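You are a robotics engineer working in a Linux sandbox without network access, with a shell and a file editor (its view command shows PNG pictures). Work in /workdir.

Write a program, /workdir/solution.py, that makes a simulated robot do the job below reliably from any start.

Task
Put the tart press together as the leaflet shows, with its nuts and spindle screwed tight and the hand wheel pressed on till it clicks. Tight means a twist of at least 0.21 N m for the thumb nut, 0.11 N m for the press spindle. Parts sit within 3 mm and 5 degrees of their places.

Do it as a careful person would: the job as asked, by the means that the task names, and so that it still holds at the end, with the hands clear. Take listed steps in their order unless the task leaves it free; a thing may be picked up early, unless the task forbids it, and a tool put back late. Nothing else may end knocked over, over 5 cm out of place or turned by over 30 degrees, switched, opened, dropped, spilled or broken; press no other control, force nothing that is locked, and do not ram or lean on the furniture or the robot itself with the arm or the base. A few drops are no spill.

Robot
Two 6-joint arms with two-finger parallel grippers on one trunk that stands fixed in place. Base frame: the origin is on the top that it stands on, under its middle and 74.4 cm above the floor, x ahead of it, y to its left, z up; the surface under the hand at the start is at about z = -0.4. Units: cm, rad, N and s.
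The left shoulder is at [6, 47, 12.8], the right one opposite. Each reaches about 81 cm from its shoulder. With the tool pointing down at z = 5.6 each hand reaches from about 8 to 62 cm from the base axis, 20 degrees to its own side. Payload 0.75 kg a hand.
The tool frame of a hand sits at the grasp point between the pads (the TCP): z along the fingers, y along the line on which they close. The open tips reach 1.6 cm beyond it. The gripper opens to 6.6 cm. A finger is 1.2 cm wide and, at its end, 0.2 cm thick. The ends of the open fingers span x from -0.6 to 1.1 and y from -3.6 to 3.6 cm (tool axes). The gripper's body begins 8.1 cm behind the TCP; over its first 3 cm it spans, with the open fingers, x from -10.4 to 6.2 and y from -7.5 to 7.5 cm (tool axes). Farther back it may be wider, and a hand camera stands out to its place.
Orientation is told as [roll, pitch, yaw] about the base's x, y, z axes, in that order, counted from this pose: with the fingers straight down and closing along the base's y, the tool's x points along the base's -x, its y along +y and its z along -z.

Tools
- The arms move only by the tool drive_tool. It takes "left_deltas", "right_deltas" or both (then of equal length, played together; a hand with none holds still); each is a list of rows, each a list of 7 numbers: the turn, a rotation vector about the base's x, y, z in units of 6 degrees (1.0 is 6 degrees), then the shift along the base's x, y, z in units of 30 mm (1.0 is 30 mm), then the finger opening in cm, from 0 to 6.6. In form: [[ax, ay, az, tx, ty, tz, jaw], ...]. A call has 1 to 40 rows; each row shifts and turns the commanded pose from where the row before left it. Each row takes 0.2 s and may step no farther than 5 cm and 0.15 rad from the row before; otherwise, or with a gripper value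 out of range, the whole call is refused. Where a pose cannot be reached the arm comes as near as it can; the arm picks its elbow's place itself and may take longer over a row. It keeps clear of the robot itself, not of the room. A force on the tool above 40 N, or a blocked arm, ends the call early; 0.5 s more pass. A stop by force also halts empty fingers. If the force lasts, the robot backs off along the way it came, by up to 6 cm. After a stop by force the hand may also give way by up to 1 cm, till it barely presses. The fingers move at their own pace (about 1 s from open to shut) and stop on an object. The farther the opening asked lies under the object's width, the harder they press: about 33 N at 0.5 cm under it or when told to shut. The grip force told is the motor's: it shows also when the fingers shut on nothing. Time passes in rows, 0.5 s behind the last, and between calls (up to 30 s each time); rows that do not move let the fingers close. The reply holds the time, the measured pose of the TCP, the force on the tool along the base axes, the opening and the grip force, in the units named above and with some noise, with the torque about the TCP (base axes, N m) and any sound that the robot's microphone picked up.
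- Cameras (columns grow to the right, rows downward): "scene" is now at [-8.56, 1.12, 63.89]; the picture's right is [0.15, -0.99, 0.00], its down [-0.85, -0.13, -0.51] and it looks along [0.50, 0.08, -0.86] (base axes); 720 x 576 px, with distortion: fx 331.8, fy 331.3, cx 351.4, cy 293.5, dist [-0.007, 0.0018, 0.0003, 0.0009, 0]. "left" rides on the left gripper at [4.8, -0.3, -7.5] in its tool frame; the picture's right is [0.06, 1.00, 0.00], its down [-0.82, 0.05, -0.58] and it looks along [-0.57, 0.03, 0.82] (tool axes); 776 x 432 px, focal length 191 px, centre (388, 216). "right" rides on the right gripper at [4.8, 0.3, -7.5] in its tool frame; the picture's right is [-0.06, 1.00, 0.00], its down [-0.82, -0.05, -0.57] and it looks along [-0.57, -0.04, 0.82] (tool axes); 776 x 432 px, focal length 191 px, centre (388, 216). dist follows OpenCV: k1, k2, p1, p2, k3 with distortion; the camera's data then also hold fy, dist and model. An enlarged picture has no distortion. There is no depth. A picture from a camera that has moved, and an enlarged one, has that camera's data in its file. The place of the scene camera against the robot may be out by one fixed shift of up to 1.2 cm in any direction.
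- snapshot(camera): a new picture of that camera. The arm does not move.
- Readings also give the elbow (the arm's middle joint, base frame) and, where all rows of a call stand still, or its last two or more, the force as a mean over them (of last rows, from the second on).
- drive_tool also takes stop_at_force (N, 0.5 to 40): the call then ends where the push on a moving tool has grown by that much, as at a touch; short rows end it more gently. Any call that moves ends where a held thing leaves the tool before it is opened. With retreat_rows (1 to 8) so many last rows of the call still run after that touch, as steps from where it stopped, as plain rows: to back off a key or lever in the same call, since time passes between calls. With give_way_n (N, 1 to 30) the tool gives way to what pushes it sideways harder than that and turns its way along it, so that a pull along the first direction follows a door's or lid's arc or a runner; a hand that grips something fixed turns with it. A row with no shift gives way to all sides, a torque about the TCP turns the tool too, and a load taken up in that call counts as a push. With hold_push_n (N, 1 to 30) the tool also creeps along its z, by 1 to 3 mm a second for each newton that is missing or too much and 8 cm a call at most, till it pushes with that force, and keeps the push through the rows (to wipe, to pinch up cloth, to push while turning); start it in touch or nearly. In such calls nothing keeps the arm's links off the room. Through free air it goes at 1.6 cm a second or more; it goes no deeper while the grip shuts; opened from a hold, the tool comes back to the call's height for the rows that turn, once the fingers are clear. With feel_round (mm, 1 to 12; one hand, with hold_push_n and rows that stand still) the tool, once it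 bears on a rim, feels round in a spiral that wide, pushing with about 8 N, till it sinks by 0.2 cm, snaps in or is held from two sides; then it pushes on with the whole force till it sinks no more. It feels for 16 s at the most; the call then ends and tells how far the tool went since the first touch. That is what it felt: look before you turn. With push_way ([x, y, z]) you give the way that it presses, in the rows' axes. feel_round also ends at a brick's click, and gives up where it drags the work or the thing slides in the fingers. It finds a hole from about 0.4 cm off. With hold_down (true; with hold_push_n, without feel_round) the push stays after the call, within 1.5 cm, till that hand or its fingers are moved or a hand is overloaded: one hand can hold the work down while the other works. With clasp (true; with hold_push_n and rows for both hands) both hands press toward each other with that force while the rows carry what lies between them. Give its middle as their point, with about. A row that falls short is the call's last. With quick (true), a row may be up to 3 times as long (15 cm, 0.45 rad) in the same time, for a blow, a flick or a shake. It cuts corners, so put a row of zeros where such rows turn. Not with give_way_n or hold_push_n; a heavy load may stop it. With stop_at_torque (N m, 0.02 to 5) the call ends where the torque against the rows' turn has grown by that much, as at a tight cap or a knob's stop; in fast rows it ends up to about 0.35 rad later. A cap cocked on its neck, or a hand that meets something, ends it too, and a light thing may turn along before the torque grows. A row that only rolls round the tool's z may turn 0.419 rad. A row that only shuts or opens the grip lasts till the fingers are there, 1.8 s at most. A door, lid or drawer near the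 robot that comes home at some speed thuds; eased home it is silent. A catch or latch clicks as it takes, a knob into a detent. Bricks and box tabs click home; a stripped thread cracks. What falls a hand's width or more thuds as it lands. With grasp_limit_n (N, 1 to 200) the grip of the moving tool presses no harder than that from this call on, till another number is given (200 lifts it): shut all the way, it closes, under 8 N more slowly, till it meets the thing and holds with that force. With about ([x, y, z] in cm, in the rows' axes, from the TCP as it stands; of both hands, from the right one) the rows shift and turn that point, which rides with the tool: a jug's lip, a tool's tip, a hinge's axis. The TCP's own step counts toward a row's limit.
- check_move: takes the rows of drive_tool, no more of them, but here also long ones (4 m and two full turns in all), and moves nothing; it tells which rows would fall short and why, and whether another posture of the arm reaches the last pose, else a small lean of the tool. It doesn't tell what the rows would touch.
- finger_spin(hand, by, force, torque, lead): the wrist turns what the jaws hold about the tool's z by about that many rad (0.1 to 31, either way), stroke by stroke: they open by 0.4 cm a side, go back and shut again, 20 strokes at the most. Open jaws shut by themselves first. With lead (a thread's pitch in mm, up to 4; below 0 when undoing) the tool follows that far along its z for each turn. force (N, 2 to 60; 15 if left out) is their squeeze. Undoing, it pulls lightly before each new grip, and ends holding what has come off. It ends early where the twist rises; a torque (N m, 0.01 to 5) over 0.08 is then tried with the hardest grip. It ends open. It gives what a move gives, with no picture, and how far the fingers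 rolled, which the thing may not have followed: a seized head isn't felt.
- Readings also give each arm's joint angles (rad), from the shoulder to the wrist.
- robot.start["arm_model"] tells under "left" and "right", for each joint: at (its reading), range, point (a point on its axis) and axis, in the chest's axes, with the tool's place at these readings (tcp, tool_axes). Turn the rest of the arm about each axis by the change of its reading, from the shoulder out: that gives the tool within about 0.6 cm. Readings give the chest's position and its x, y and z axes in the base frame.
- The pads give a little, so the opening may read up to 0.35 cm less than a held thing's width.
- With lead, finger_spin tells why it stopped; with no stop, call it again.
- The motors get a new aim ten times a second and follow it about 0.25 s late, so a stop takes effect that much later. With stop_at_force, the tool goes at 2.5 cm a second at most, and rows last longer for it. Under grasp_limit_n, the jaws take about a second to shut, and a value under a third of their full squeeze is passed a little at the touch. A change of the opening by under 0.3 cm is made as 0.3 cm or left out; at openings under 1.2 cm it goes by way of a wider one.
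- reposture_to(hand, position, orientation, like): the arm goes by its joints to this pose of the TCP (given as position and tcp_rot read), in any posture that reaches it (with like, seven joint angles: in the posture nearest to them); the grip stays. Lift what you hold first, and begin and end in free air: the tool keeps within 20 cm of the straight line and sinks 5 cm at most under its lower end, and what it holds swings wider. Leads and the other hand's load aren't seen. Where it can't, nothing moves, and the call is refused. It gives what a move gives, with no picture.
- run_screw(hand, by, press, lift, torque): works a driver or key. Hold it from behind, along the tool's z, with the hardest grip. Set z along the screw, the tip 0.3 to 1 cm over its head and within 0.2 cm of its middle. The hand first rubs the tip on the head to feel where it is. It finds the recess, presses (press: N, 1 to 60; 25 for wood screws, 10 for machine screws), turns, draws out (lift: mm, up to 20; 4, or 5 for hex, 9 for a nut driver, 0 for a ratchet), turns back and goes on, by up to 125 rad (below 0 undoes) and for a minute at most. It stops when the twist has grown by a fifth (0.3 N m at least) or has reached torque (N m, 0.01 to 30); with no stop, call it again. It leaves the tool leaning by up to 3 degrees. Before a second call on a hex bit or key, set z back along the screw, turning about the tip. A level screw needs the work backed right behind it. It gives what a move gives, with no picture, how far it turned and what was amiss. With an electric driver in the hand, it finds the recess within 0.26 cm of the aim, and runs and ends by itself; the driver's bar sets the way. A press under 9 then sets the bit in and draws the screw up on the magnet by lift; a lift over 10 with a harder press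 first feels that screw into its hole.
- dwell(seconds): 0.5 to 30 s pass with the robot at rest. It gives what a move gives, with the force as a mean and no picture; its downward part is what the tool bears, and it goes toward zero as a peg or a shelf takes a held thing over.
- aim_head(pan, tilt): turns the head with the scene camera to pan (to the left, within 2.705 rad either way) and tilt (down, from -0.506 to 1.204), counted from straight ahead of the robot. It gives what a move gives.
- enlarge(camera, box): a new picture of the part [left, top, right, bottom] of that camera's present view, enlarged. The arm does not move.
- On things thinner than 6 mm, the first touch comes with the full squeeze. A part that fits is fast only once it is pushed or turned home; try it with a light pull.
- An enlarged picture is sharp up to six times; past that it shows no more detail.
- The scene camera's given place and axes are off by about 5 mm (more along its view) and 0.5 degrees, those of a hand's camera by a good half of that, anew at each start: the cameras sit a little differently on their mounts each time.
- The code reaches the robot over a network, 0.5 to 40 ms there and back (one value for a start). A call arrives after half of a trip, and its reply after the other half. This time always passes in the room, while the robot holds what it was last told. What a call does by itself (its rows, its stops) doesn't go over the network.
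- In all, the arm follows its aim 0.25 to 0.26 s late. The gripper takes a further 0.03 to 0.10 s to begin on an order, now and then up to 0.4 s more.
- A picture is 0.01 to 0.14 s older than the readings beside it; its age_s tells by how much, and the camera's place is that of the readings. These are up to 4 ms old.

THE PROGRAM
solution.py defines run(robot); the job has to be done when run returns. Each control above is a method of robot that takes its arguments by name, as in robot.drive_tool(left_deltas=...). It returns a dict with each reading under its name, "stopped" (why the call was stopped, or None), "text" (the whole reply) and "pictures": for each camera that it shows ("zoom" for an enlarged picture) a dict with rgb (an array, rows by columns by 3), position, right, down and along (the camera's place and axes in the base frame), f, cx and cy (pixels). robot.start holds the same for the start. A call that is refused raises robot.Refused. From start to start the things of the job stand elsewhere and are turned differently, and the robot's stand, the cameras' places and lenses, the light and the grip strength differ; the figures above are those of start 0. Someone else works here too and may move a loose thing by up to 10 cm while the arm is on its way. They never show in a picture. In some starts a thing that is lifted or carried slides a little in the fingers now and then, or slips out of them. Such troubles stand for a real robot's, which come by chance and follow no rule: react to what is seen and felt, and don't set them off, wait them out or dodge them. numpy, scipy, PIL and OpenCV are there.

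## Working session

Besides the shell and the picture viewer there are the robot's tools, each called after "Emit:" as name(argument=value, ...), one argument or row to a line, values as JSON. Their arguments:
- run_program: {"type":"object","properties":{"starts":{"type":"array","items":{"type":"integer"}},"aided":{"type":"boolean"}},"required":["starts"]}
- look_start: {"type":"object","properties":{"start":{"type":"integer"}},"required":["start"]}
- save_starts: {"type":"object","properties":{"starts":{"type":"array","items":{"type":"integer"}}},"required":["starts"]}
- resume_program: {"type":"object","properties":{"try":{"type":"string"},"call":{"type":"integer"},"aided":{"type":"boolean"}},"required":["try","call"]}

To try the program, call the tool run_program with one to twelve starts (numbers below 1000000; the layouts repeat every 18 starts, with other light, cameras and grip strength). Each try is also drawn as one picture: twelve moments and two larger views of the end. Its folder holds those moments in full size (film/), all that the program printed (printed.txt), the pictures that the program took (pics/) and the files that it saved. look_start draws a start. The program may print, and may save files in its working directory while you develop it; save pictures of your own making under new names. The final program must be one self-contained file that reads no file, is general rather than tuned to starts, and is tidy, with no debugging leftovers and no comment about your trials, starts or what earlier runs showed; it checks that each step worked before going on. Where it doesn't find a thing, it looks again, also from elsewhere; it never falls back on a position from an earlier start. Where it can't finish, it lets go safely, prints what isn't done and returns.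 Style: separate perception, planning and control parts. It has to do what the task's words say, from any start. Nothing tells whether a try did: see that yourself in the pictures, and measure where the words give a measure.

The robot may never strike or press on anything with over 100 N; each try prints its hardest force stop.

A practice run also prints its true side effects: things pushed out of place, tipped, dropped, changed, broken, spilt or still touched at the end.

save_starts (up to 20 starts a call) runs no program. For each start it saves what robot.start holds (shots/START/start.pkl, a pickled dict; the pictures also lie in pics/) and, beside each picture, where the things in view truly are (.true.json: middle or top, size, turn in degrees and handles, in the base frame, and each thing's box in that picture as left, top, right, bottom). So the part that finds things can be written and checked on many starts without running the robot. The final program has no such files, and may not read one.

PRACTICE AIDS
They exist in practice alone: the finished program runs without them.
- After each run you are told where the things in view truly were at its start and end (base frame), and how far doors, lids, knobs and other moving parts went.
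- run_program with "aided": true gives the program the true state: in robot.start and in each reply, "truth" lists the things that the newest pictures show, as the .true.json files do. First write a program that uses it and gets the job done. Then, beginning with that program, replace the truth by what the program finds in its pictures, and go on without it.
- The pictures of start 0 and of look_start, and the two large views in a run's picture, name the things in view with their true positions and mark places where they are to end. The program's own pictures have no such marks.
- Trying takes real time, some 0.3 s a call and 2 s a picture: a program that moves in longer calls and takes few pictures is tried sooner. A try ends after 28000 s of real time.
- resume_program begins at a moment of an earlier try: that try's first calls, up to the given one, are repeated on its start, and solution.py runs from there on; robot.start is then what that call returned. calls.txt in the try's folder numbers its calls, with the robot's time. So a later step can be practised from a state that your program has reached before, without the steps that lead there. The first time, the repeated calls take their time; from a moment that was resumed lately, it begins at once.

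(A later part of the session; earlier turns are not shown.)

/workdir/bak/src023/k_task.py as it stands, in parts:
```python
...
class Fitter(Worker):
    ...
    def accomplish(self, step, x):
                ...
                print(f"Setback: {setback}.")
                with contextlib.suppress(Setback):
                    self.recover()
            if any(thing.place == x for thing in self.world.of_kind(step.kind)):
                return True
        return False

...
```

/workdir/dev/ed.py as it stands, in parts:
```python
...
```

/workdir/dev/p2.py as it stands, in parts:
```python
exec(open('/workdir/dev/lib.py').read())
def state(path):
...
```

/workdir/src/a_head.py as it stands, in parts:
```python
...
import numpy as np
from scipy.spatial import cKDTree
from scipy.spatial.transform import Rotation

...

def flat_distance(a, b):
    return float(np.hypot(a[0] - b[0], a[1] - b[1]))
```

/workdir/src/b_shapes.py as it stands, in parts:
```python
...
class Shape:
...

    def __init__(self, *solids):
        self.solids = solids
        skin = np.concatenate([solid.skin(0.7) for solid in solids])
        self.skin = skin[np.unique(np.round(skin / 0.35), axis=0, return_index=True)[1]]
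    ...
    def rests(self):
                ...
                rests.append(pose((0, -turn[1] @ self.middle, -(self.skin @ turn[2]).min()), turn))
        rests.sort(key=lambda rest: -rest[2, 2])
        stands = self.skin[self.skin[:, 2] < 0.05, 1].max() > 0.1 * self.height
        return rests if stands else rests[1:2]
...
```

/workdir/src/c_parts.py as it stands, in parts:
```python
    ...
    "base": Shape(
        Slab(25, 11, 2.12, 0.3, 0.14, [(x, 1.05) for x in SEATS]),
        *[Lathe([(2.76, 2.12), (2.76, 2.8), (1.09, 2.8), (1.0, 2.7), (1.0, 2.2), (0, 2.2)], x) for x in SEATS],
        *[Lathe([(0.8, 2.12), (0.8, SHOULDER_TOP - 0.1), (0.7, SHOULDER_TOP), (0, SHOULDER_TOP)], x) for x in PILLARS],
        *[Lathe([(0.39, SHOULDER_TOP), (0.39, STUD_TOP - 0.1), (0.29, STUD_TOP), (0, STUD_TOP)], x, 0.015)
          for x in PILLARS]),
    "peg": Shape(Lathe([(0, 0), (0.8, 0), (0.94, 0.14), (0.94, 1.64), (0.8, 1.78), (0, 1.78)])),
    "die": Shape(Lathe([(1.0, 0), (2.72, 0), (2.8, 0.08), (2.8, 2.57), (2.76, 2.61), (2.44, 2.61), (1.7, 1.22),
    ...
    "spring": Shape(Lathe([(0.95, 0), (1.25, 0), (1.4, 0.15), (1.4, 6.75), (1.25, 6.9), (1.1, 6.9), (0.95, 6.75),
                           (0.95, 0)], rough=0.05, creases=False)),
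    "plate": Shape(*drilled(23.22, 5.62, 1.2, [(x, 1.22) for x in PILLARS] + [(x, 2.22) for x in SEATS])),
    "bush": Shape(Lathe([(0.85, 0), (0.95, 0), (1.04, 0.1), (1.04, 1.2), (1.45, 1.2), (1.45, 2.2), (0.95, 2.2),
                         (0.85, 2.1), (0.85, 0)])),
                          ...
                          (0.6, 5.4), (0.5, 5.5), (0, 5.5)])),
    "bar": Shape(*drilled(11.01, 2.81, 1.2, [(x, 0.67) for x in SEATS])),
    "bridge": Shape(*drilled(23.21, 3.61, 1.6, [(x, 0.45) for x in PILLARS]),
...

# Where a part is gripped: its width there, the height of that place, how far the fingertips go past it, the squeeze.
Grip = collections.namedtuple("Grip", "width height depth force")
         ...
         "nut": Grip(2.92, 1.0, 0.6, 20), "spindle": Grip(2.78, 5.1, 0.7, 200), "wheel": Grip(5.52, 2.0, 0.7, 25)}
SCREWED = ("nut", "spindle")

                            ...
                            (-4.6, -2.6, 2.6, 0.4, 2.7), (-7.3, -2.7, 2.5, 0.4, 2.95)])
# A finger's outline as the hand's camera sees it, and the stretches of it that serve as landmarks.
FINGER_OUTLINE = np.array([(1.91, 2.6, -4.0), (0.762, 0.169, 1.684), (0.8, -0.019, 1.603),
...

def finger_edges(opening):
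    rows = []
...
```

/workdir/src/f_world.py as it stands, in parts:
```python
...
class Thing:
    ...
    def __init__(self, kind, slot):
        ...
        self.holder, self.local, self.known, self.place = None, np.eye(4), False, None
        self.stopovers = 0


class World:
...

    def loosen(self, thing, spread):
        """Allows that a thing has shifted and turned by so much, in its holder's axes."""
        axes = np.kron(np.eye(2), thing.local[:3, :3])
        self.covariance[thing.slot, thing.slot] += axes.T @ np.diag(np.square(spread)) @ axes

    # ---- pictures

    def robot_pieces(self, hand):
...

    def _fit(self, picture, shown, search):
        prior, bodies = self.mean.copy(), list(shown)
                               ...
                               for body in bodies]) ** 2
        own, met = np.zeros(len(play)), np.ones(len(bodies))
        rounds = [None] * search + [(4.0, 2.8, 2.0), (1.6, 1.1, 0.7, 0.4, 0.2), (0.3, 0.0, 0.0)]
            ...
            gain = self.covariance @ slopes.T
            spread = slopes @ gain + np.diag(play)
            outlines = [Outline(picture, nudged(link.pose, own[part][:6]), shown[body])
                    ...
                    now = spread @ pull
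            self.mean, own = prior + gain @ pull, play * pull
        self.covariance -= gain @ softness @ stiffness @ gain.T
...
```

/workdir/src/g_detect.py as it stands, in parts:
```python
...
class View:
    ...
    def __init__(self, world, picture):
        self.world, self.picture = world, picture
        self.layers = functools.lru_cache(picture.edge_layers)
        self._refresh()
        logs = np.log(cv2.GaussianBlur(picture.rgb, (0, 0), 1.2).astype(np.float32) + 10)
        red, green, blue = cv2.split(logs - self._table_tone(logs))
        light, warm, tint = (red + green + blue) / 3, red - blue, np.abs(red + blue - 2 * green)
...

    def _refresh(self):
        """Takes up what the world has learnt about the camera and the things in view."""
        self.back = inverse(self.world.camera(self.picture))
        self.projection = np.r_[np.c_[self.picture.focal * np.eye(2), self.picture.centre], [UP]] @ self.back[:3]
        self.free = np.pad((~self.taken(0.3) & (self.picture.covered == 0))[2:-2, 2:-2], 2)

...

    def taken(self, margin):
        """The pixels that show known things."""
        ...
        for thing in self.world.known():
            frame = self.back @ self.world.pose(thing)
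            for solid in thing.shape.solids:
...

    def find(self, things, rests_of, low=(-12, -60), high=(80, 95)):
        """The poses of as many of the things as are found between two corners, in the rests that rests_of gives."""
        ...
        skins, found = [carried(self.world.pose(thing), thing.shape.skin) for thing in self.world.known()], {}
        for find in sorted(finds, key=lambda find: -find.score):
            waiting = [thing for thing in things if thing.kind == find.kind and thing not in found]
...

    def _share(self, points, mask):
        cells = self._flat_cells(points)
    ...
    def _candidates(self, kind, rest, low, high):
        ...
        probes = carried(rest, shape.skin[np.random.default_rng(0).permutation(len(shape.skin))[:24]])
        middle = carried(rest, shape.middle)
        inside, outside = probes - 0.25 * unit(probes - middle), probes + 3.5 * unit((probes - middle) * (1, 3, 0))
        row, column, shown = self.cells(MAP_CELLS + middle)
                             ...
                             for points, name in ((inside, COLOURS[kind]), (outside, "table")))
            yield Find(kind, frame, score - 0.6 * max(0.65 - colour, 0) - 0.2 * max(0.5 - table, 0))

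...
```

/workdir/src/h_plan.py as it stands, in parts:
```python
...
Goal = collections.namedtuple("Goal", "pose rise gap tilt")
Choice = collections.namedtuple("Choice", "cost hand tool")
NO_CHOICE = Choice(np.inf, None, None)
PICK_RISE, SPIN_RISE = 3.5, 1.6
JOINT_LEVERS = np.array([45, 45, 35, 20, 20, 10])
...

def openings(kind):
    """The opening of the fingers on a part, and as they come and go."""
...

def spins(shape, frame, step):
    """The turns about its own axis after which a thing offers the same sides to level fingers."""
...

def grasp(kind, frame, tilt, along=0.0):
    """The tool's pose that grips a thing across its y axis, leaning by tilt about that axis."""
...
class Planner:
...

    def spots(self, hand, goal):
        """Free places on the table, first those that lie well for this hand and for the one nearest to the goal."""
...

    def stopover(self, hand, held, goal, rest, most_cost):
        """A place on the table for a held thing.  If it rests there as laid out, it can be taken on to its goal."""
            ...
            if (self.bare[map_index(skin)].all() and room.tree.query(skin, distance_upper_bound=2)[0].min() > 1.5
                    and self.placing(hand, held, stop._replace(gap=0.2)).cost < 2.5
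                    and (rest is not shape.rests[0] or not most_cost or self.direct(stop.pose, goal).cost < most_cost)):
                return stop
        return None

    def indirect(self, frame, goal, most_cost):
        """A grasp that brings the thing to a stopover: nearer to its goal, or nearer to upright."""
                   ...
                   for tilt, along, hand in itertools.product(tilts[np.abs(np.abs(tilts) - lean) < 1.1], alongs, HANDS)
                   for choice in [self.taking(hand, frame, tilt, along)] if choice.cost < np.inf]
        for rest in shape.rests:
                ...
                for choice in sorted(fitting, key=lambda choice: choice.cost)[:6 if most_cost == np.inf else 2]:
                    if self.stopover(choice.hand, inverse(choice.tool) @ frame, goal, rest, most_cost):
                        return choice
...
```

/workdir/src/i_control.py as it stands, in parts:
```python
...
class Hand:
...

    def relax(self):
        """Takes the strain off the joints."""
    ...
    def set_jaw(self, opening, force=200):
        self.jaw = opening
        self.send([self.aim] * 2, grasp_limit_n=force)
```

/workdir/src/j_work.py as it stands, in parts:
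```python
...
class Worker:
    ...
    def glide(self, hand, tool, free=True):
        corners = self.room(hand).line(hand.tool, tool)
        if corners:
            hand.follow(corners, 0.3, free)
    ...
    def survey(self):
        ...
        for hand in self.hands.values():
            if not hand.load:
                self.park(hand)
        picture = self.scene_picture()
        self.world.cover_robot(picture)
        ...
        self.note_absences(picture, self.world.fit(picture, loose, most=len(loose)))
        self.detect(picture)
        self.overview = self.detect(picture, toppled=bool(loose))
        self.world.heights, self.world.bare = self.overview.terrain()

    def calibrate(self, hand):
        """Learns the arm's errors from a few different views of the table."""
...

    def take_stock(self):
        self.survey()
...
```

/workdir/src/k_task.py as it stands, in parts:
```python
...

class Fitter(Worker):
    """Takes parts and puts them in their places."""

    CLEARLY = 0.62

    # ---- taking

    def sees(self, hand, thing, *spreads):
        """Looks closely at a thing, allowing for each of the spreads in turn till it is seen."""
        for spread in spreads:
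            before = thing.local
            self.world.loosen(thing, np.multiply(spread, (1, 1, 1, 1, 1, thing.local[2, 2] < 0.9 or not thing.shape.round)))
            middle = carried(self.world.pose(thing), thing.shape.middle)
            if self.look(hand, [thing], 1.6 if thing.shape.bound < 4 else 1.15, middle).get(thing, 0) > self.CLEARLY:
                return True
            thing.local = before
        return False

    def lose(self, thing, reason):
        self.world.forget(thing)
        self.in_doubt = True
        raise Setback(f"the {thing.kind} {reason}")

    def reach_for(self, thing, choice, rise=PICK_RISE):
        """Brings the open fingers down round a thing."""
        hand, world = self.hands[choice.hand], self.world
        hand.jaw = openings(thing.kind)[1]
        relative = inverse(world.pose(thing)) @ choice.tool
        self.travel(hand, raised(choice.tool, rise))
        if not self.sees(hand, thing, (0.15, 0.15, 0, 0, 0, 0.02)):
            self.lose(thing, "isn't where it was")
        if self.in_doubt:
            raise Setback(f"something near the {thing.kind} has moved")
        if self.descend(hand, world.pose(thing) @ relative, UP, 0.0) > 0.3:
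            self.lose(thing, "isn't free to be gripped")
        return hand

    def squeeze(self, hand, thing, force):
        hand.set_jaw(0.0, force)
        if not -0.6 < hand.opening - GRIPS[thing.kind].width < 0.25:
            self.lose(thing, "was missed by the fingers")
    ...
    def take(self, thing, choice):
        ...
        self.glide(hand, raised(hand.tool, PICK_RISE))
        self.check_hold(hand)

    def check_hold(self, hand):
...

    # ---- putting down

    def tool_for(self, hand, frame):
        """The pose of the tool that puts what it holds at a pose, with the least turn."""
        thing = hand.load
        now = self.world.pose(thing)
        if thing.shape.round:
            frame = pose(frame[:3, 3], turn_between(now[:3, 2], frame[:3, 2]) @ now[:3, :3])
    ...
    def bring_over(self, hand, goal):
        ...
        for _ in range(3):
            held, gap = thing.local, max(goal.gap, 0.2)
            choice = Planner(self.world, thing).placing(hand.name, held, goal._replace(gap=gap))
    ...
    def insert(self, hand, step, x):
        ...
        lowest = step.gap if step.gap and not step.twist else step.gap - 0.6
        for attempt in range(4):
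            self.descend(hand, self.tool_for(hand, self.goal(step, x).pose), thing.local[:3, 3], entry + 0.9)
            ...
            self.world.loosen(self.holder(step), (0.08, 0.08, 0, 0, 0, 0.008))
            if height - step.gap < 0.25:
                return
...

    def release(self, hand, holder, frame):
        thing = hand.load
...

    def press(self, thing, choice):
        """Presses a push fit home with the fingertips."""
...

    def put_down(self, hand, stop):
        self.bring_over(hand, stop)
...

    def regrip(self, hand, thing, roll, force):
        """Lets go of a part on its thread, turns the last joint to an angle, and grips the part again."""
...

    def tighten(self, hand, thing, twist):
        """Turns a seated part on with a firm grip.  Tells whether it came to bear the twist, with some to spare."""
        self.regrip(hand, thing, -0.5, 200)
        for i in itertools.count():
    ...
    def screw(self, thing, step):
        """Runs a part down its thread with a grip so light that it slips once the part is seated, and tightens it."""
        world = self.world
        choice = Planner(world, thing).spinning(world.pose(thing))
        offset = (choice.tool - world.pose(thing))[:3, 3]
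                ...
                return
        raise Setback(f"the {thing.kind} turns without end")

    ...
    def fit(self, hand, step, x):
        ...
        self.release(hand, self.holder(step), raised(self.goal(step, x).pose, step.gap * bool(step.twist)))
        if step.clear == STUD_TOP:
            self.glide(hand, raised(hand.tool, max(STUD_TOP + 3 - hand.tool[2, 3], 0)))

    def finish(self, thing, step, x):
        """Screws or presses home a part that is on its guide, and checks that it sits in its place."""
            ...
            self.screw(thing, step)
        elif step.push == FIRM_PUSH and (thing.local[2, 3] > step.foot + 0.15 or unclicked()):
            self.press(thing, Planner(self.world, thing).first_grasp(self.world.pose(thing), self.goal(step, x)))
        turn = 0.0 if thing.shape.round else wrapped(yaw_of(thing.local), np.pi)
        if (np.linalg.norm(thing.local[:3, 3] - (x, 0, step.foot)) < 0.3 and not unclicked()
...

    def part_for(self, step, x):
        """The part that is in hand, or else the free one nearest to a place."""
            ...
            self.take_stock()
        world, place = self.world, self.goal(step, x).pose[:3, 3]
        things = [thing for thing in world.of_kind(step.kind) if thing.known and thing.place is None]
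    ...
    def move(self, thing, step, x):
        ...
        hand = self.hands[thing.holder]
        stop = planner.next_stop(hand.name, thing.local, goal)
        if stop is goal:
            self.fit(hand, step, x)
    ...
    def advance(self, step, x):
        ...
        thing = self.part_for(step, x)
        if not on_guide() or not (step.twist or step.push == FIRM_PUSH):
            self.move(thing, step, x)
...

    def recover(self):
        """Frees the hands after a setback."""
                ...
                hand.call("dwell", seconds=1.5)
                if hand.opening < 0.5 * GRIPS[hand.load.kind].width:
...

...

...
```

```bash
cd /workdir; cat > /tmp/e.py <<'E'
import sys; sys.path.insert(0,'/workdir/dev')
from ed import *
sub('a','from scipy.spatial import cKDTree\n','from scipy.linalg import block_diag\nfrom scipy.spatial import cKDTree\n')
# parts
between('c','# Where a part is gripped','SCREWED =','''# Where a part is gripped: its width there, the height of that place, how far the fingertips go past it, the squeeze,
# and how much wider the fingers open as they come and go.
Grip = collections.namedtuple("Grip", "width height depth force slack", defaults=(1.3,))
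HARDEST = 200
GRIPS = {"peg": Grip(1.88, 1.3, 0.4, HARDEST), "die": Grip(5.6, 1.6, 0.8, HARDEST), "tin": Grip(5.32, 2.0, 0.65, 6),
         "spring": Grip(2.8, 6.2, 0.7, 15), "plate": Grip(5.62, 0.7, 0.45, HARDEST), "bush": Grip(2.9, 1.8, 0.35, HARDEST),
         "punch": Grip(5.2, 4.12, 0.35, 25), "bar": Grip(2.81, 0.7, 0.45, 25), "bridge": Grip(3.61, 0.85, 0.55, HARDEST),
         "nut": Grip(2.92, 1.0, 0.6, 20), "spindle": Grip(2.78, 5.1, 0.7, HARDEST), "wheel": Grip(5.52, 2.0, 0.7, HARDEST)}
SHANK_GRIP = Grip(1.12, 2.0, 0.45, HARDEST)
''')
sub('c','''# A finger's outline as''','''# How far beyond its last section a fingertip touches.
TIP_PADDING = 0.18
# A finger's outline as''')
sub('c','''def finger_edges(opening):''','''def tip_height(tool, opening):
    return carried(tool, np.concatenate(finger_pieces(opening)))[:, 2].min() - TIP_PADDING


def finger_edges(opening):''')
# world
sub('f','''        self.stopovers = 0
''','''        self.grip, self.stopovers, self.suspect = GRIPS.get(kind), 0, False
''')
between('f','    def loosen(self, thing, spread):','    # ---- pictures','''    def loosen(self, thing, spread):
        """Allows that a thing has shifted and turned by so much, in its holder's axes; if held, about the grip."""
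        pivot = pose(UP * thing.grip.height) if thing.holder in HANDS else np.eye(4)
        ways = adjoint(pivot) @ np.kron(np.eye(2), thing.local[:3, :3].T) * spread
        self.covariance[thing.slot, thing.slot] += ways @ ways.T

''')
between('f','    def _fit(self, picture, shown, search):','        own, met =','''    def _play(self, picture, body, edges):
        """The covariance of what a body's shape may be off by: a twist and a swelling.  Its size says little of depth."""
        size = 10 if body in HANDS else body.shape.bound
        ray = np.zeros(7)
        if body not in HANDS:
            eye = carried(inverse(self.pose(body)), self.camera(picture)[:3, 3])
            ray[:3] = (eye - body.shape.middle) * (0.03 + edges[:, 10].max()) / size
        return np.diag(np.square([0.012] * 3 + [0.012 / size] * 3 + [0.6])) + np.outer(ray, ray)

    def _fit(self, picture, shown, search):
        prior, bodies = self.mean.copy(), list(shown)
        parts = [slice(7 * i, 7 * i + 7) for i in range(len(bodies))]
        play = block_diag(*[self._play(picture, body, shown[body]) for body in bodies])
''')
sub('f','slopes @ gain + np.diag(play)','slopes @ gain + play')
sub('f','gain @ pull, play * pull','gain @ pull, play @ pull')
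# detect
sub('g','''        self.layers = functools.lru_cache(picture.edge_layers)
        self._refresh()''','''        self.layers = functools.lru_cache(picture.edge_layers)
        self._refresh(world.known())''')
between('g','    def _refresh(self):','        self.back =','''    def _refresh(self, known):
        """Takes up what the world has learnt about the camera, and which things are not to be looked among."""
''')
sub('g','~self.taken(0.3)','~self.taken(known, 0.3)')
between('g','    def taken(self, margin):','            frame = self.back','''    def taken(self, things, margin):
        """The pixels that show some things."""
        mask = np.zeros(self.picture.rgb.shape[:2], np.uint8)
        for thing in things:
''')
between('g','    def find(self, things','        for find in sorted(finds','''    def find(self, things, rests_of, low=(-12, -60), high=(80, 95), among=()):
        """The poses of as many of the things as are found between two corners, in the rests that rests_of gives.
        They may lie among some of the known things, but clear of the others."""
        known = [thing for thing in self.world.known() if thing not in among]
        self._refresh(known)
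        finds = [find for kind in dict.fromkeys(thing.kind for thing in things) for rest in rests_of(kind)
                 for find in self._candidates(kind, rest, low, high)
                 if find.score > self.GOOD_SCORE - 0.05 * (kind == "spindle") and self._on_table(find.pose[:3, 3])]
        skins, found = [carried(self.world.pose(thing), thing.shape.skin) for thing in known], {}
''')
sub('g','''    def _share(self, points, mask):''','''    def _on_table(self, place):
        return (min(flat_distance(place, arm.shoulder) for arm in self.world.arms.values()) < 78
                and (not self.world.bare.any() or morphed(self.world.bare, cv2.MORPH_DILATE, 12)[map_index(place)])
                and self.world.heights[map_index(place)] < 100)

    def _share(self, points, mask):''')
sub('g',''' - 0.2 * max(0.5 - table, 0))''',''' - 0.2 * max(0.5 - table, 0) * on_table)''')
sub('g','''        middle = carried(rest, shape.middle)
''','''        middle, on_table = carried(rest, shape.middle), carried(rest, shape.skin)[:, 2].min() < 0.2
''')
sub('g','''        self._refresh()
        row, column, shown = self.cells(MAP_CELLS)
        taken = self.taken(1.0)''','''        self._refresh(self.world.known())
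        row, column, shown = self.cells(MAP_CELLS)
        taken = self.taken(self.world.known(), 1.0)''')
# plan
between('h','Choice = coll','PICK_RISE, SPIN','''Choice = collections.namedtuple("Choice", "cost hand tool grip")
NO_CHOICE = Choice(np.inf, None, None, None)
''')
between('h','def openings(kind):','def spins','''def openings(grip):
    """The opening of the fingers on a part, and as they come and go."""
    return grip.width, min(grip.width + grip.slack, 6.6)


''')
between('h','def grasp(kind','    def spots(self','''def grasp(grip, frame, tilt, along=0.0, centred=False):
    """The tool's pose that grips a thing across its y axis, leaning by tilt about that axis."""
    pad = np.array([0.0 if centred else 0.25, 0, FINGER_SECTIONS[0, 0] - grip.depth])
    tool = frame @ pose((along, 0, grip.height), about_y(tilt) @ FINGERS_DOWN) @ pose(-pad)
    return raised(tool, max(0.0, 0.05 - tip_height(tool, grip.width)))


class Planner:
    """Chooses hands, grasps and stopovers that bring one thing to its goal."""

    def __init__(self, world, thing):
        self.thing, self.bare, self.usual = thing, world.bare, GRIPS[thing.kind]
        self.rooms = {hand: Room(world, hand, [thing]) for hand in HANDS}
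        self.fair_cost = 2.9 + 2 * thing.stopovers + 2.2 * (thing.kind == "spindle")

    def taking(self, hand, grip, frame, tilt, along=0.0):
        tools = [grasp(grip, frame @ upright((0, 0, 0), spin), tilt, along) for spin in spins(self.thing.shape, frame, 0.17)]
        return cheapest(Choice(self.rooms[hand].cost(tool, PICK_RISE, *openings(grip)) + 2 * abs(tool[2, 1]), hand, tool, grip)
                        for tool in tools)

    def placing(self, hand, grip, held, goal):
        """The best pose of the tool in which to let go of the thing, held in some way."""
        tools = [raised(goal.pose, goal.gap) @ upright((0, 0, 0), spin) @ inverse(held)
                 for spin in spins(self.thing.shape, np.eye(4), 0.085)]
        return cheapest(Choice(self.rooms[hand].cost(tool, goal.rise - goal.gap, *openings(grip)), hand, tool, grip)
                        for tool in tools if abs(tool[2, 1]) < 0.3)

    def hovering(self, goal):
        """The best pose of the tool from which the thing, held as it is, comes straight down on a goal."""
        thing = self.thing
        for gap in goal.gap + np.array([0.25, 0.55]):
            choice = self.placing(thing.holder, thing.grip, thing.local, goal._replace(gap=gap))
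            if choice.cost < np.inf:
                return choice._replace(tool=raised(choice.tool, goal.rise - gap))
        return NO_CHOICE

    def direct(self, grip, frame, goal):
        """The best grasp with which the thing goes from a pose to its goal in one move."""
        best = NO_CHOICE
        for tilt, hand in itertools.product(np.radians([0, 12, -12, 24, -24, 36, -36, 45, -45, 54, -54, 63, -63]), HANDS):
            if abs(tilt) > goal.tilt or 3 * abs(tilt) + 1 > best.cost:
                break
            taking = self.taking(hand, grip, frame, tilt)
            if taking.cost < best.cost:
                cost = taking.cost + self.placing(hand, grip, inverse(taking.tool) @ frame, goal).cost + 3 * abs(tilt)
                best = cheapest([best, taking._replace(cost=cost)])
        return best

    def reaching(self, frame):
        """The best way to have the fingers round the thing at some pose."""
        choice = cheapest(choice._replace(cost=choice.cost + 3 * abs(tilt))
                          for tilt, hand in itertools.product(np.radians([0, 8, -8, 16, -16, 28, -28]), HANDS)
                          for choice in [self.taking(hand, self.usual, frame, tilt)])
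        if choice.cost == np.inf:
            raise Setback(f"no hand reaches the {self.thing.kind}")
        return choice

''')
sub('h','def stopover(self, hand, held, goal','def stopover(self, hand, grip, held, goal')
between('h','                    and self.placing(hand, held, stop','                return stop','''                    and self.placing(hand, grip, held, stop._replace(gap=0.2)).cost < 2.5
                    and (rest is not shape.rests[0] or not most_cost
                         or self.direct(self.usual, stop.pose, goal).cost < most_cost)):
''')
sub('h','def indirect(self, frame, goal','def indirect(self, grip, frame, goal')
sub('h','self.taking(hand, frame, tilt, along)]','self.taking(hand, grip, frame, tilt, along)]')
between('h','                    if self.stopover(choice.hand, inverse',None,'''                    if self.stopover(choice.hand, grip, inverse(choice.tool) @ frame, goal, rest, most_cost):
                        return choice
        return None

    def first_grasp(self, frame, goal):
        """The grasp to begin with: for a single move, unless that is awkward and a stopover is to be had."""
        for grip in [self.usual] + [SHANK_GRIP] * (self.thing.kind == "spindle") + [self.usual._replace(slack=0.6)]:
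            choice = self.direct(grip, frame, goal)
            if choice.cost > self.fair_cost:
                choice = self.indirect(grip, frame, goal, choice.cost - 0.8) or choice
            if choice.cost < np.inf:
                return choice
        raise Setback(f"no grasp suits the {self.thing.kind}")

    def next_stop(self, goal):
        """Where the held thing goes next: to its goal, or to a stopover."""
        thing = self.thing
        tilt = angle_between(thing.local[:3, 2], -UP)
        cost = np.inf if thing.suspect or tilt > goal.tilt + 0.15 else self.hovering(goal).cost + 3 * tilt
        if cost > self.fair_cost - 0.4:
            for rest in thing.shape.rests if cost == np.inf else thing.shape.rests[:1]:
                stop = self.stopover(thing.holder, thing.grip, thing.local, goal, rest, cost - 0.4)
                if stop:
                    return stop
        return goal if cost < np.inf else self.any_stop()

    def any_stop(self):
        """Some place on the table near the hand for what it holds."""
        thing = self.thing
        near = Goal(pose(self.rooms[thing.holder].arm.shoulder), 0, 0, 0)
        for rest in thing.shape.rests:
            stop = self.stopover(thing.holder, thing.grip, thing.local, near, rest, None)
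            if stop:
                return stop
        raise Setback(f"there is no place for the {thing.kind}")

    def spinning(self, frame):
        """The grasp from which the last joint turns a part on its thread; it leans only as far as the reach asks."""
        choices = []
        for (hand, room), lean in itertools.product(self.rooms.items(), np.radians(np.arange(13))):
            way = frame[:3, 3] - room.arm.shoulder
            aim = upright(frame[:3, 3] + UP * (0.2 + lean), np.arctan2(way[1], way[0]))
            tool = grasp(self.usual, aim, -lean, centred=True)
            choices.append(Choice(room.cost(tool, SPIN_RISE, *openings(self.usual)) + 12 * lean, hand, tool, self.usual))
        if cheapest(choices).cost == np.inf:
            raise Setback(f"no hand can turn the {self.thing.kind}")
        return cheapest(choices)


''')
between('i','    def relax(self):','        self.jaw = opening','''    def relax(self, share=1.0):
        """Takes the strain off the joints, if one is aimed farther off than a share of what it sticks by."""
        low, high = self.lags(self.angles)
        easy = self.angles + (low + high) / 2
        if (np.abs(self.aim - easy) > share * (high - low) / 2 + 0.003)[:5].any():
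            self.send([easy])

    def set_jaw(self, opening, force=HARDEST):
''')
E
python /tmp/e.py; grep -n 'SCREWED\|turned_about\|\.doubt(\|\.foot(' src/*.py; python - <<'E'
exec(open('/workdir/dev/p2.py').read())
for k in GRIPS: print(k,[(round(np.degrees(np.arccos(np.clip(r[2,2],-1,1))))) for r in SHAPES[k].rests])
E
```

```text
src/a_head.py:108:def turned_about(frame, point, turn):
src/c_parts.py:63:SCREWED = ("nut", "spindle")
src/f_world.py:130:        return TrueArm(self.arms[hand], self.foot(hand), functools.partial(self._joint_errors, hand),
peg [0, 90, 180]
die [0, 90, 180]
tin [0, 63, 180]
spring [0, 90, 180]
plate [0, 90, 180]
bush [0, 67, 90, 180]
punch [0, 65, 76, 155, 180]
bar [0, 90, 180]
bridge [0, 90, 113, 179]
nut [0, 90, 180]
spindle [79]
wheel [0, 47, 90, 180]
```

```bash
cd /workdir; cat > /tmp/e.py <<'E'
import sys; sys.path.insert(0,'/workdir/dev')
from ed import *
between('a','def turned_about','def flat_distance','')
sub('c','SCREWED = ("nut", "spindle")\n','')
sub('b','''    def __init__(self, *solids):
        self.solids = solids
''','''    def __init__(self, *solids, reversible=False):
        self.solids, self.reversible = solids, reversible
''')
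sub('b','''        rests.sort(key=lambda rest: -rest[2, 2])
''','''        rests = sorted(rests, key=lambda rest: -rest[2, 2])[:len(rests) - self.reversible]
''')
sub('c','(0.8, 1.78), (0, 1.78)])),','(0.8, 1.78), (0, 1.78)]), reversible=True),')
sub('c','creases=False)),','creases=False), reversible=True),')
sub('c','for x in SEATS])),\n    "bush"','for x in SEATS]),\n                   reversible=True),\n    "bush"')
sub('c','[(x, 0.67) for x in SEATS])),','[(x, 0.67) for x in SEATS]), reversible=True),')
sub('g','for find in sorted(finds, key=lambda find: -find.score):','for find in sorted(finds, key=lambda find: -find.score - 0.03 * (find.pose[2, 2] > 0.99)):')
between('j','        self.detect(picture)\n','        self.world.heights, self.world.bare = self.overview.terrain()\n\n    def calib','''        for _ in range(2):
            self.overview = self.detect(picture, toppled=bool(loose))
''')
between('j','    def take_stock(self):',None,'''    def rummage(self, thing, holder, middle, span, rests):
        """Looks in the head's last picture for a thing that rests on another, about some place."""
        among = [other for other in self.world.known() if holder in (other, other.holder) and other.kind != thing.kind]
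        found = self.overview.find([thing], lambda kind: rests, middle[:2] - span, middle[:2] + span, among)
        if found:
            self.world.put(thing, holder, found[thing].pose, (0.4, 0.4, 0.5, 0.12, 0.12, 0.1))

    def unfold(self):
        """Swings the arms out of the head's view."""
        for hand in self.hands.values():
            room = self.room(hand)
            for _ in range(3):
                with contextlib.suppress(Setback):
                    if abs(hand.angles[0] - self.REST_BEARINGS[hand.name]) > 0.2:
                        hand.follow([room.solve(room.posture(hand.angles[0], 28, 29)), self.rest_angles(hand)])

    def get_ready(self):
        self.unfold()
        self.robot.aim_head(**self.HEAD)
        self.survey()
        for hand in reversed(self.hands.values()):
            self.calibrate(hand)
        self.search()


''')
sub('j','''            if not hand.load:
                self.park(hand)
        picture''','''            with contextlib.suppress(Setback):
                if not hand.load:
                    self.park(hand)
        picture''')
between('k','class Fitter(Worker):','    # ---- putting down','''class Fitter(Worker):
    """Takes parts and puts them in their places."""

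    # ---- taking

    def sees(self, hand, thing, *spreads):
        """Looks closely at a thing, allowing for a narrow spread and then for a wide one, which needs a better match."""
        for spread, clearly in zip(spreads, (0.7, 0.77)):
            before = thing.local
            self.world.loosen(thing, np.multiply(spread, (1, 1, 1, 1, 1, thing.local[2, 2] < 0.9 or not thing.shape.round)))
            middle = carried(self.world.pose(thing), thing.shape.middle)
            if self.look(hand, [thing], 1.6 if thing.shape.bound < 4 else 1.15, middle).get(thing, 0) > clearly:
                return True
            thing.local = before
        return False

    def lose(self, thing, reason):
        self.world.forget(thing)
        self.in_doubt = True
        raise Setback(f"the {thing.kind} {reason}")

    def hover(self, thing, choice, rise=PICK_RISE):
        """Brings the open fingers over a thing and looks at it."""
        hand, thing.grip = self.hands[choice.hand], choice.grip
        hand.jaw = openings(thing.grip)[1]
        self.travel(hand, raised(choice.tool, rise))
        if not self.sees(hand, thing, (0.15, 0.15, 0, 0, 0, 0.02), (0.5, 0.5, 0.1, 0.02, 0.02, 0.1)):
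            self.lose(thing, "isn't where it was")
        return hand

    def reach_for(self, thing, choice, rise=PICK_RISE):
        """Brings the open fingers down round a thing."""
        before = self.world.pose(thing)
        hand = self.hover(thing, choice, rise)
        if self.in_doubt:
            raise Setback(f"something near the {thing.kind} has moved")
        tool = self.world.pose(thing) @ inverse(before) @ choice.tool
        if thing.holder and thing.shape.round:
            tool = pose(tool[:3, 3], choice.tool[:3, :3])
        if self.descend(hand, tool, UP, 0.0) > 0.3:
            raise Setback(f"the {thing.kind} isn't free to be gripped")
        return hand

    def squeeze(self, hand, thing, force):
        hand.set_jaw(0.0, force)
        if not -0.6 < hand.opening - thing.grip.width < 0.25:
            raise Setback(f"the {thing.kind} was missed by the fingers")

    def grip(self, thing, choice):
        hand, world = self.reach_for(thing, choice), self.world
        self.squeeze(hand, thing, thing.grip.force)
        held = inverse(hand.tool) @ world.pose(thing)
        held[1, 3] -= carried(held, UP * thing.grip.height)[1]
        thing.suspect = thing.holder is world.base
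        world.put(thing, hand.name, hand.tool @ held, (0.06, 0.04, 0.05, 0.02, 0.02, 0.02))
        return hand

    def take(self, thing, choice):
        hand = self.grip(thing, choice)
        self.glide(hand, raised(hand.tool, PICK_RISE))
        self.check_hold(hand)

    def check_hold(self, hand):
        """Finds how the held thing sits in the fingers."""
        thing = hand.load
        if not (self.sees(hand, thing, (0.06, 0.02, 0.08, 0.01, 0.03, 0.01), (0.4, 0.03, 0.4, 0.03, 0.25, 0.03))
                or thing.suspect):
            thing.suspect = True
            raise Setback(f"the {thing.kind} can't be made out in the fingers")

''')
between('k','            held, gap = thing.local, max','            self.check_hold(hand)\n            if np.abs(carried(held','''            held, choice = thing.local, Planner(self.world, thing).hovering(goal)
            if choice.cost == np.inf:
                raise Setback(f"the {thing.kind} can't be put down as it is held")
            self.travel(hand, choice.tool)
''')
between('k','            if height - step.gap < 0.25:','    def release(','''            if height - step.gap < np.clip(step.clear - step.foot - step.gap - 0.25, 0.15, 0.6):
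                return
            self.glide(hand, raised(hand.tool, entry + 1.6 - height), free=False)
        thing.suspect = True
        raise Setback(f"the {thing.kind} doesn't go home")

    def withdraw(self, hand, thing):
        """Takes the hand off a thing, and looks where that rests."""
        hand.relax()
        hand.set_jaw(openings(thing.grip)[1])
        self.glide(hand, raised(hand.tool, PICK_RISE))
        near = (0.08, 0.08, 0.2, 0.025, 0.025, 0.02) if thing.holder else (0.2, 0.2, 0.01, 0.003, 0.003, 0.04)
        if not self.sees(hand, thing, near, np.multiply(near, (5, 5, 4, 10, 10, 4))):
            self.lose(thing, "isn't where it was put")

    def rise(self, hand, step):
        """Lifts the hand and what it holds straight off the press."""
        lowest = self.world.pose(hand.load)[:3, 3] if hand.load else carried(hand.tool, UP)
        if within(np.abs(carried(inverse(self.world.pose(self.world.base)), lowest)), (0, 0), (13, 5)):
            self.glide(hand, raised(hand.tool, max(step.clear + 2 - lowest[2], 0)))

''')
sub('k','for attempt in range(4):','for attempt in range(3):')
sub('k','''        thing = hand.load
        self.world.put(thing, holder, self.tool_for''','''        thing = hand.load
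        thing.suspect = False
        self.world.put(thing, holder, self.tool_for''')
between('k','    def press(self, thing, choice):','    def put_down','''    def press(self, thing, step, x):
        """Presses a push fit home with the fingertips."""
        grip, home = GRIPS[thing.kind], self.goal(step, x).pose
        top = raised(home, thing.shape.height - grip.height + grip.depth + TIP_PADDING)
        choice = Planner(self.world, thing).reaching(top)
        hand = self.hands[choice.hand]
        hand.jaw = 1.0 if thing.kind == "peg" else 2.2
        self.travel(hand, raised(choice.tool, PICK_RISE - 0.7))
        self.look(hand)
        tool = self.goal(step, x).pose @ inverse(home) @ choice.tool
        self.descend(hand, tool, UP, thing.local[2, 3] - step.foot + 0.3)
        self.descend(hand, tool, UP, -0.7, 0.0, FIRM_PUSH + 2)
        felt = tip_height(hand.tool, hand.opening) - thing.shape.height - step.foot
        self.world.put(thing, self.world.base, raised(self.goal(step, x).pose, max(felt, 0)), np.zeros(6))
        self.glide(hand, raised(hand.tool, 1.0), free=False)
        self.withdraw(hand, thing)
        if felt < -0.5:
            raise Setback(f"the fingertips went past the {thing.kind}")

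''')
between('k','    def regrip(self','    def tighten','''    def steady(self, hand, thing):
        """Brings the fingertips back to a part on its thread, since rolling shakes the joints out of place."""
        for _ in range(4):
            hand.relax(0.5)
            lean = angle_between(-hand.tool[:3, 2], UP)
            pad = carried(hand.tool, UP * (FINGER_SECTIONS[0, 0] - thing.grip.depth))
            miss = self.world.pose(thing)[:3, 3] + UP * (thing.grip.height + 0.15 + lean) - pad
            if np.abs(miss).max() < 0.25:
                return
            self.glide(hand, shifted(hand.tool, miss), free=False)

    def regrip(self, hand, thing, roll, force):
        """Lets go of a part on its thread, turns the last joint to an angle, and grips the part again."""
        hand.set_jaw(openings(thing.grip)[1])
        self.steady(hand, thing)
        hand.roll(roll)
        if not self.sees(hand, thing, (0, 0, 0.15, 0, 0, 0), (0.05, 0.05, 0.4, 0.03, 0.03, 0)):
            self.lose(thing, "has left its thread")
        self.steady(hand, thing)
        self.squeeze(hand, thing, force)

''')
sub('k','self.regrip(hand, thing, -0.5, 200)','self.regrip(hand, thing, -0.5, HARDEST)')
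between('k','''        world = self.world
        choice = Planner(world, thing).spinning''','        raise Setback(f"the {thing.kind} turns without','''        hand = self.reach_for(thing, Planner(self.world, thing).spinning(self.world.pose(thing)), SPIN_RISE)
        for _ in range(30):
            first, last = self.room(hand, [thing]).rolls(hand.angles, openings(thing.grip)[1])
            self.regrip(hand, thing, first, 8)
            near = thing.local[2, 3] < step.foot + 0.25
            seated = 0.09 if near else 0.15
            for angle in np.linspace(first, last, 5 if near else 2)[1:]:
                hand.roll(angle, -0.15 * UP * (not near))
                if hand.twist > seated:
                    break
            if hand.twist > seated and self.tighten(hand, thing, step.twist):
                hand.set_jaw(openings(thing.grip)[1])
                self.glide(hand, raised(hand.tool, SPIN_RISE))
                return
''')
between('k','        if step.clear == STUD_TOP:','    def finish','''        self.rise(hand, step)

''')
between('k','        elif step.push == FIRM_PUSH and','        turn = 0.0 if','''        elif step.kind in ("peg", "bush") or unclicked():
            self.press(thing, step, x)
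''')
between('k','    def part_for(self','        world, place =','''    def take_stock(self, step, x):
        """Looks again for all things; for a missing part of this step also at its place, on the base and in the block."""
        world = self.world
        self.survey()
        self.in_doubt = False
        for thing in world.of_kind(step.kind):
            for guide in [step] + [STAND_UP] * (step.kind == "spindle"):
                heights = np.linspace(guide.foot, guide.entry, 1 + int(guide.entry - guide.foot))
                rests = [pose(UP * (height + lean), rotation((lean, 0, 0)))
                         for height in heights for lean in ((0, 0.3, 0.6) if thing.shape.round and len(heights) < 5 else (0,))]
                if not thing.known:
                    self.rummage(thing, self.holder(guide), self.goal(guide, x).pose[:3, 3], 2, rests)
            if not thing.known:
                rests = [raised(rest, 2.3) for rest in thing.shape.rests]
                self.rummage(thing, world.base, world.pose(world.base)[:3, 3], 12, rests)
        self.search(toppled=True)

    def part_for(self, step, x):
        """The part that is in hand, or else the free one nearest to a place."""
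        if self.in_doubt:
            self.take_stock(step, x)
''')
sub('k','''        stop = planner.next_stop(hand.name, thing.local, goal)
''','''        self.rise(hand, step)
        stop = planner.next_stop(goal)
''')
between('k','''        if not on_guide() or not (step.twist''','    def recover','''        if thing.holder is self.world.base and not (on_guide() and self.world.doubt(thing, thing.holder).max() < 0.25):
            self.hover(thing, Planner(self.world, thing).reaching(upright(self.world.pose(thing)[:3, 3] + 2 * UP,
                                                                          yaw_of(self.world.pose(thing)))))
        if not on_guide() or not (step.twist or step.push == FIRM_PUSH or thing.local[2, 3] < step.foot + 0.3):
            self.move(thing, step, x)
        if on_guide():
            self.finish(thing, step, x)
        if thing.holder is self.world.base and thing.place is None:
            raise Setback(f"the {thing.kind} doesn't sit in its place")

''')
sub('k','def recover(self):','def recover(self, step):')
sub('k','GRIPS[hand.load.kind].width','hand.load.grip.width')
sub('k','''                self.glide(hand, raised(hand.tool, 2.0))
''','''                self.glide(hand, raised(hand.tool, 2.0))
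            self.rise(hand, step)
''')
sub('k','self.recover()','self.recover(step)')
sub('k','any_stop(hand.name)','any_stop()')
sub('j','''        corners = self.room(hand).line(hand.tool, tool)
        if corners:''','''        corners = self.room(hand).line(hand.tool, tool)
        if corners and np.abs(tool - hand.tool).max() > 1e-6:''')
E
python /tmp/e.py; cat dev/lib.py | head -30; ls /tmp/sv*.pkl; sed -n '/    def advance/,/    def recover/p' src/k_task.py
```

```text
import os,glob,json,pickle,sys,time
os.environ['OMP_NUM_THREADS']='1';os.environ['OPENBLAS_NUM_THREADS']='1'
for _f in sorted(glob.glob('/workdir/src/*.py')): exec(compile(open(_f).read(),_f,'exec'))
sys.path.insert(0,'/workdir')
from mont import mont
from PIL import Image
np.set_printoptions(suppress=True,linewidth=200,precision=2)
NAMES={'tart press base':'base','centring peg':'peg','cup die':'die'}
def kind_of(n):
    for k,w in (('base','base'),('peg','peg'),('die','die'),('tin','tin'),('spring','spring'),('plate','plate'),('bush','bush'),('bar','bar'),('bridge','bridge'),('punch','punch'),('nut','nut'),('spindle','spindle'),('wheel','wheel'),('block','block')):
        if w in n.split(): return k
def load(f):
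    d=json.load(open(f[:-4]+'.json')); d['rgb']=np.array(Image.open(f).convert('RGB')); return d
def start(s): return pickle.load(open(f'/workdir/shots/{s}/start.pkl','rb'))
def setstate(w,r):
    for h in HANDS: w.arm_moved(h,w.arms[h].solve(read_tool(r,h)),r[h+'_grip_width'])
def draw(w,pic,things=None,met={},scale=1,cover=True):
    im=pic.rgb.copy()
    if cover:
        c=cv2.findContours(pic.covered,cv2.RETR_LIST,cv2.CHAIN_APPROX_SIMPLE)[0]; cv2.drawContours(im,c,-1,(0,160,255),1)
    if scale!=1: im=cv2.resize(im,None,fx=scale,fy=scale,interpolation=cv2.INTER_CUBIC if scale>1 else cv2.INTER_AREA)
    back=inverse(w.camera(pic))
    for t in things or w.known():
        e=w.shown_edges(pic,t.shape,w.pose(t),t)[0]
        if not len(e): continue
        px=(pic.pixels(carried(back@w.pose(t),e[:,:3]))+.5)*scale-.5
        for p,k in zip(px,e[:,9]): cv2.circle(im,tuple(np.rint(p*8).astype(int)),5,(255,0,255) if k==1 else (0,255,255),-1,cv2.LINE_AA,3)
        if t in met: cv2.putText(im,f'{t.kind} {met[t]:.2f}',(int(px[:,0].min()),int(px[:,1].min())-3),0,.42,(0,0,0),3); cv2.putText(im,f'{t.kind} {met[t]:.2f}',(int(px[:,0].min()),int(px[:,1].min())-3),0,.42,(255,255,255),1)
    return im
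def truth_pose(t): return upright([*t['centre'][:2],0],np.radians(t['yaw']))
/tmp/sv1.pkl
/tmp/sv12.pkl
/tmp/sv13.pkl
/tmp/sv16.pkl
/tmp/sv2.pkl
/tmp/sv4.pkl
/tmp/sv5.pkl
/tmp/sv6.pkl
/tmp/sv7.pkl
/tmp/sv9.pkl
    def advance(self, step, x):
        """Does the next thing that brings a part toward a place."""
        def on_guide():
            return (thing.holder is self.world.base and flat_distance(thing.local[:3, 3], (x, 0)) < 0.3
                    and thing.local[2, 3] < step.entry + 0.1 and thing.local[2, 2] > 0.985)

        thing = self.part_for(step, x)
        if thing.holder is self.world.base and not (on_guide() and self.world.doubt(thing, thing.holder).max() < 0.25):
            self.hover(thing, Planner(self.world, thing).reaching(upright(self.world.pose(thing)[:3, 3] + 2 * UP,
                                                                          yaw_of(self.world.pose(thing)))))
        if not on_guide() or not (step.twist or step.push == FIRM_PUSH or thing.local[2, 3] < step.foot + 0.3):
            self.move(thing, step, x)
        if on_guide():
            self.finish(thing, step, x)
        if thing.holder is self.world.base and thing.place is None:
            raise Setback(f"the {thing.kind} doesn't sit in its place")

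    def recover(self, step):
```

```bash
cd /workdir; python - <<'E'
import sys; sys.path.insert(0,'/workdir/dev')
from ed import *
sub('k','''        if self.descend(hand, tool, UP, 0.0) > 0.3:''','''        if np.abs(hand.miss(tool, UP)[:2]).max() > 0.7:
            self.glide(hand, raised(tool, rise))
        if self.descend(hand, tool, UP, 0.0) > 0.3:''')
E
cat > dev/dry.py <<'E'
# planner-only dry run: python dev/dry.py layout|state.pkl ...
exec(open('/workdir/dev/p2.py').read())
class R:
    Refused=KeyboardInterrupt
    start={}
def tele(s,c,*a,**k): s.world.angles[s.name]=np.array(c[-1]); s.aim=np.array(c[-1]); s.world.openings[s.name]=s.load.grip.width if s.load else s.jaw
Hand.follow=tele; Hand.send=lambda s,*a,**k: tele(s,[s.angles]); Hand.call=lambda *a,**k: None
Worker.look=lambda s,h,f=(),*a: {t:1 for t in f}
def desc(s,h,tool,p,height,*a):
    z=max(height,0) if not (h.load and h.load.kind in('nut','spindle') and 0<height<.5) else height+.6
    q=s.room(h).arm.solve(raised(tool,z)); tele(h,[q]); h.clicks=1; return z
Worker.descend=desc
def sq(s,h,t,f): h.jaw=0; s.world.openings[h.name]=t.grip.width
Fitter.squeeze=sq
def screw(s,t,step):
    c=Planner(s.world,t).spinning(s.world.pose(t)); h=s.reach_for(t,c,SPIN_RISE); a,b=s.room(h,[t]).rolls(h.angles,openings(t.grip)[1])
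    out.append(f'(lean{np.degrees(angle_between(-c.tool[:3,2],UP)):.0f} {b-a:.1f})'); t.local[2,3]=step.foot; s.glide(h,raised(h.tool,.7))
Fitter.screw=screw
_g=Fitter.grip
def g(s,t,c):
    out.append(f"{t.kind[:3]}{c.hand[0].upper()}{np.degrees(angle_between(-c.tool[:3,2],UP)):.0f}"+(f"!{c.cost:.1f}" if c.cost>3.5 else '')+'*'*(c.grip!=GRIPS[t.kind])); return _g(s,t,c)
Fitter.grip=g
P=print
print=lambda m: out[-1]==m or out.append(m)
for a in sys.argv[1:]:
    w,_=state(a) if 'pkl' in a else layout(int(a))
    if w is None: continue
    f=Fitter.__new__(Fitter); f.robot=R; f.world=w; f.hands={n:Hand(R,w,n) for n in HANDS}; f.in_doubt=False; f.last_goal=np.zeros(6); out=['']; t=time.time()
    f.assemble(); f.stand_back(); P(a,f'{time.time()-t:.0f}s','OK' if f.is_done(STEPS[-1],0) else 'FAIL',*out,flush=True)
E
(python dev/dry.py 11 1 0 2 4 5 6 > /tmp/d1.txt 2>&1 &  python dev/dry.py 7 8 9 12 13 16 > /tmp/d2.txt 2>&1; wait); cat /tmp/d1.txt /tmp/d2.txt
```

```text
11 47s OK  pegR0 pegL0 dieR0 dieR24 tinL12 tinR24 sprR12 sprR0 sprL12 plaL24 busR12 busL0 punR12 punR0 punL12 barL12 briL24 nutR24 (lean0 5.2) nutL0 (lean0 5.2) spiL40* spiL55 spiL24 (lean11 5.2) wheR0 wheL24
1 42s OK  pegR0 pegL0 dieL0 dieR24 tinR0 tinR24 sprR12 sprR0 sprL0 plaL12 busR12 busL0 punR12 punR0 punL0 barL0 briL12 nutL0 nutR0 (lean0 5.2) nutL12 (lean0 5.2) spiL2 spiL27!4.6 spiL12 (lean3 5.2) wheL24
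0 51s OK  pegL0 pegL24 dieL0 dieR0 dieL0 tinL24 tinR0 tinL0 sprR9 sprL24 sprR0 sprL0 plaL0 busL12 busL0 punR0 punL0 punR0 punL0 barL0 briL0 nutL12 (lean5 5.2) nutL0 (lean0 5.2) spiL34!3.6 spiL0 (lean0 5.2) wheR0 wheL0
2 45s FAIL  pegL0 pegL0 dieL0 dieR0 dieL0 tinL12 tinR0 tinL0 sprR0 sprL0 sprR0 sprL0 plaL0 busL0 busL0 punL0 punR0 punL0 barL0 briL0 nutL0 (lean0 5.2) nutL0 (lean0 5.2) Setback: no grasp suits the spindle.
4 23s OK  pegL0 pegL0 dieL0 dieL24 tinL0 tinR9 tinL0 sprL0 sprL0 plaL0 busL0 busL0 punL24 punL54 punL0 barL0 briL0 nutL0 (lean0 5.2) nutL0 (lean0 5.2) spiL28!5.0 spiL0 (lean0 5.2) wheL0
5 33s OK  pegL0 pegL0 dieL0 dieR24 tinR0 tinR24 sprR12 sprR0 sprL0 plaL0 busR12 busL12 punR24 punL12 barL0 briL0 nutL24 (lean0 5.2) nutL0 (lean0 5.2) spiL55 spiL12 (lean0 5.2) wheR0 wheL12
6 45s OK  pegL0 pegL12 dieL0 dieR0 dieL0 tinL24 tinR9 tinL0 sprR24 sprL0 plaL0 busR24 busL12 punR0 punL12 punR0 punL0 barL0 briL0 nutL24 (lean11 5.2) nutL0 (lean0 5.2) spiL44 spiL12 (lean0 5.2) wheR0 wheL12
7 88s OK  pegR0 pegL0 pegL0 dieR0 dieL0 dieR0 dieL0 tinR0 tinL0 tinL0 sprR24 sprR0 sprL0 plaL0 busR24 busR0 busL0 punR18 punL0 punR0 punL0 barL0 briL0 nutL12 (lean1 5.2) nutL0 (lean0 5.2) spiL55 spiL0 (lean0 5.2) wheR0 wheL0
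8 68s OK  pegL0 pegL24 dieL24 dieR0 dieL0 tinL12 tinR0 tinL0 sprL24 sprL24 plaL0 busL0 busL24 punR0 punL0 punR0 punL12 barL0 briL0 nutL0 (lean0 5.2) nutL24 (lean11 5.2) spiL26!4.6 spiL12 (lean0 5.2) wheR0 wheL12
9 46s OK  pegL24 pegR24 dieL12 dieL12 tinR9 tinR24 sprR12 sprR0 sprL0 plaL12 busL18 busR12 busL0 punR12 punR0 punL0 barL24 briL12 nutR24 (lean0 5.2) nutL0 (lean0 5.2) spiL0 spiL27!4.7 spiL12 (lean5 5.2) wheR0 wheL12
12 46s OK  pegL24 pegL0 dieL12 dieL24 tinL24 tinR0 tinL0 sprR24 sprR0 sprL0 plaL0 busR24 busL12 punR0 punL12 punR0 punL0 barL0 briL0 nutL24 (lean11 5.2) nutL0 (lean0 5.2) spiL11 spiL27!4.6 spiL12 (lean0 5.2) wheR0 wheL12
13 29s OK  pegL0 pegL0 dieL0 dieL12 tinL0 tinL0 sprL12 sprR0 sprL0 plaL0 busL24 busL0 punL0 punR18 punL0 barL0 briL0 nutL0 (lean0 5.2) nutL0 (lean0 5.2) spiL45!3.8 spiL0 (lean0 5.2) wheR0 wheL0
16 50s OK  pegL0 pegL0 dieR36 dieL0 dieR0 dieL0 tinR0 tinL0 tinR9 tinL0 sprL24 sprR0 sprL0 plaL0 busL12 busR0 busL0 punL24 punR0 punL0 barL0 briL0 nutL12 (lean7 5.2) nutL0 (lean0 5.2) spiL27!5.1 spiL0 (lean0 5.2) wheR0 wheL0
```

```bash
cd /workdir; ls -d runs/*_start2 runs/*_start20 2>/dev/null; cat > /tmp/a.py <<'E'
exec(open('/workdir/dev/p2.py').read())
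w,_=layout(2)
sp=w.of_kind('spindle')[0]; F=w.pose(sp)
for t in w.things:
    if t.kind not in('spindle','block','leaflet','base','wheel'): t.known=False
P=Planner(w,sp); R=P.rooms['left']
print(F[:3,2:].T, w.pose(w.block)[:3,3], w.pose(w.of_kind('leaflet')[0])[:3,3])
for x in range(64,24,-3): print(x,''.join('#' if w.heights[map_index(np.array([x,y]))]>50 else '+' if w.heights[map_index(np.array([x,y]))]>0 else 'o' if R.tree.query([x,y,1])[0]<1.5 else '.' for y in range(80,20,-1)))
for grip in (P.usual,SHANK_GRIP):
  print([(t,round(float(P.taking('left',grip,F,np.radians(t)).cost),1)) for t in range(-144,145,9) if P.taking('left',grip,F,np.radians(t)).cost<99])
E
python /tmp/a.py
```

```text
runs/004_start2
runs/008_start2
runs/021_start2
[[ 0.87 -0.46  0.19]
 [48.86 51.19  0.52]] [41.1  48.22  0.  ] [51.6  12.45  0.  ]
64 ##########....................................oooooooooooooo
61 ##########....................................oooooooooooooo
58 ##########....................................oooooooooooooo
55 ##########...................+++..............oooooooooooooo
52 ##########...................+++++............oooooooooooooo
49 ##########..................+++++...........................
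46 ##########..................................................
43 ##########..................oo.ooooo........................
40 ##########..................oooooooo....................oooo
37 ##########......................ooo....................ooooo
34 ##########.............................................ooooo
31 #########..............................................ooooo
28 #########..............................................ooooo
25 #########.............................................oooooo
[]
[]
```

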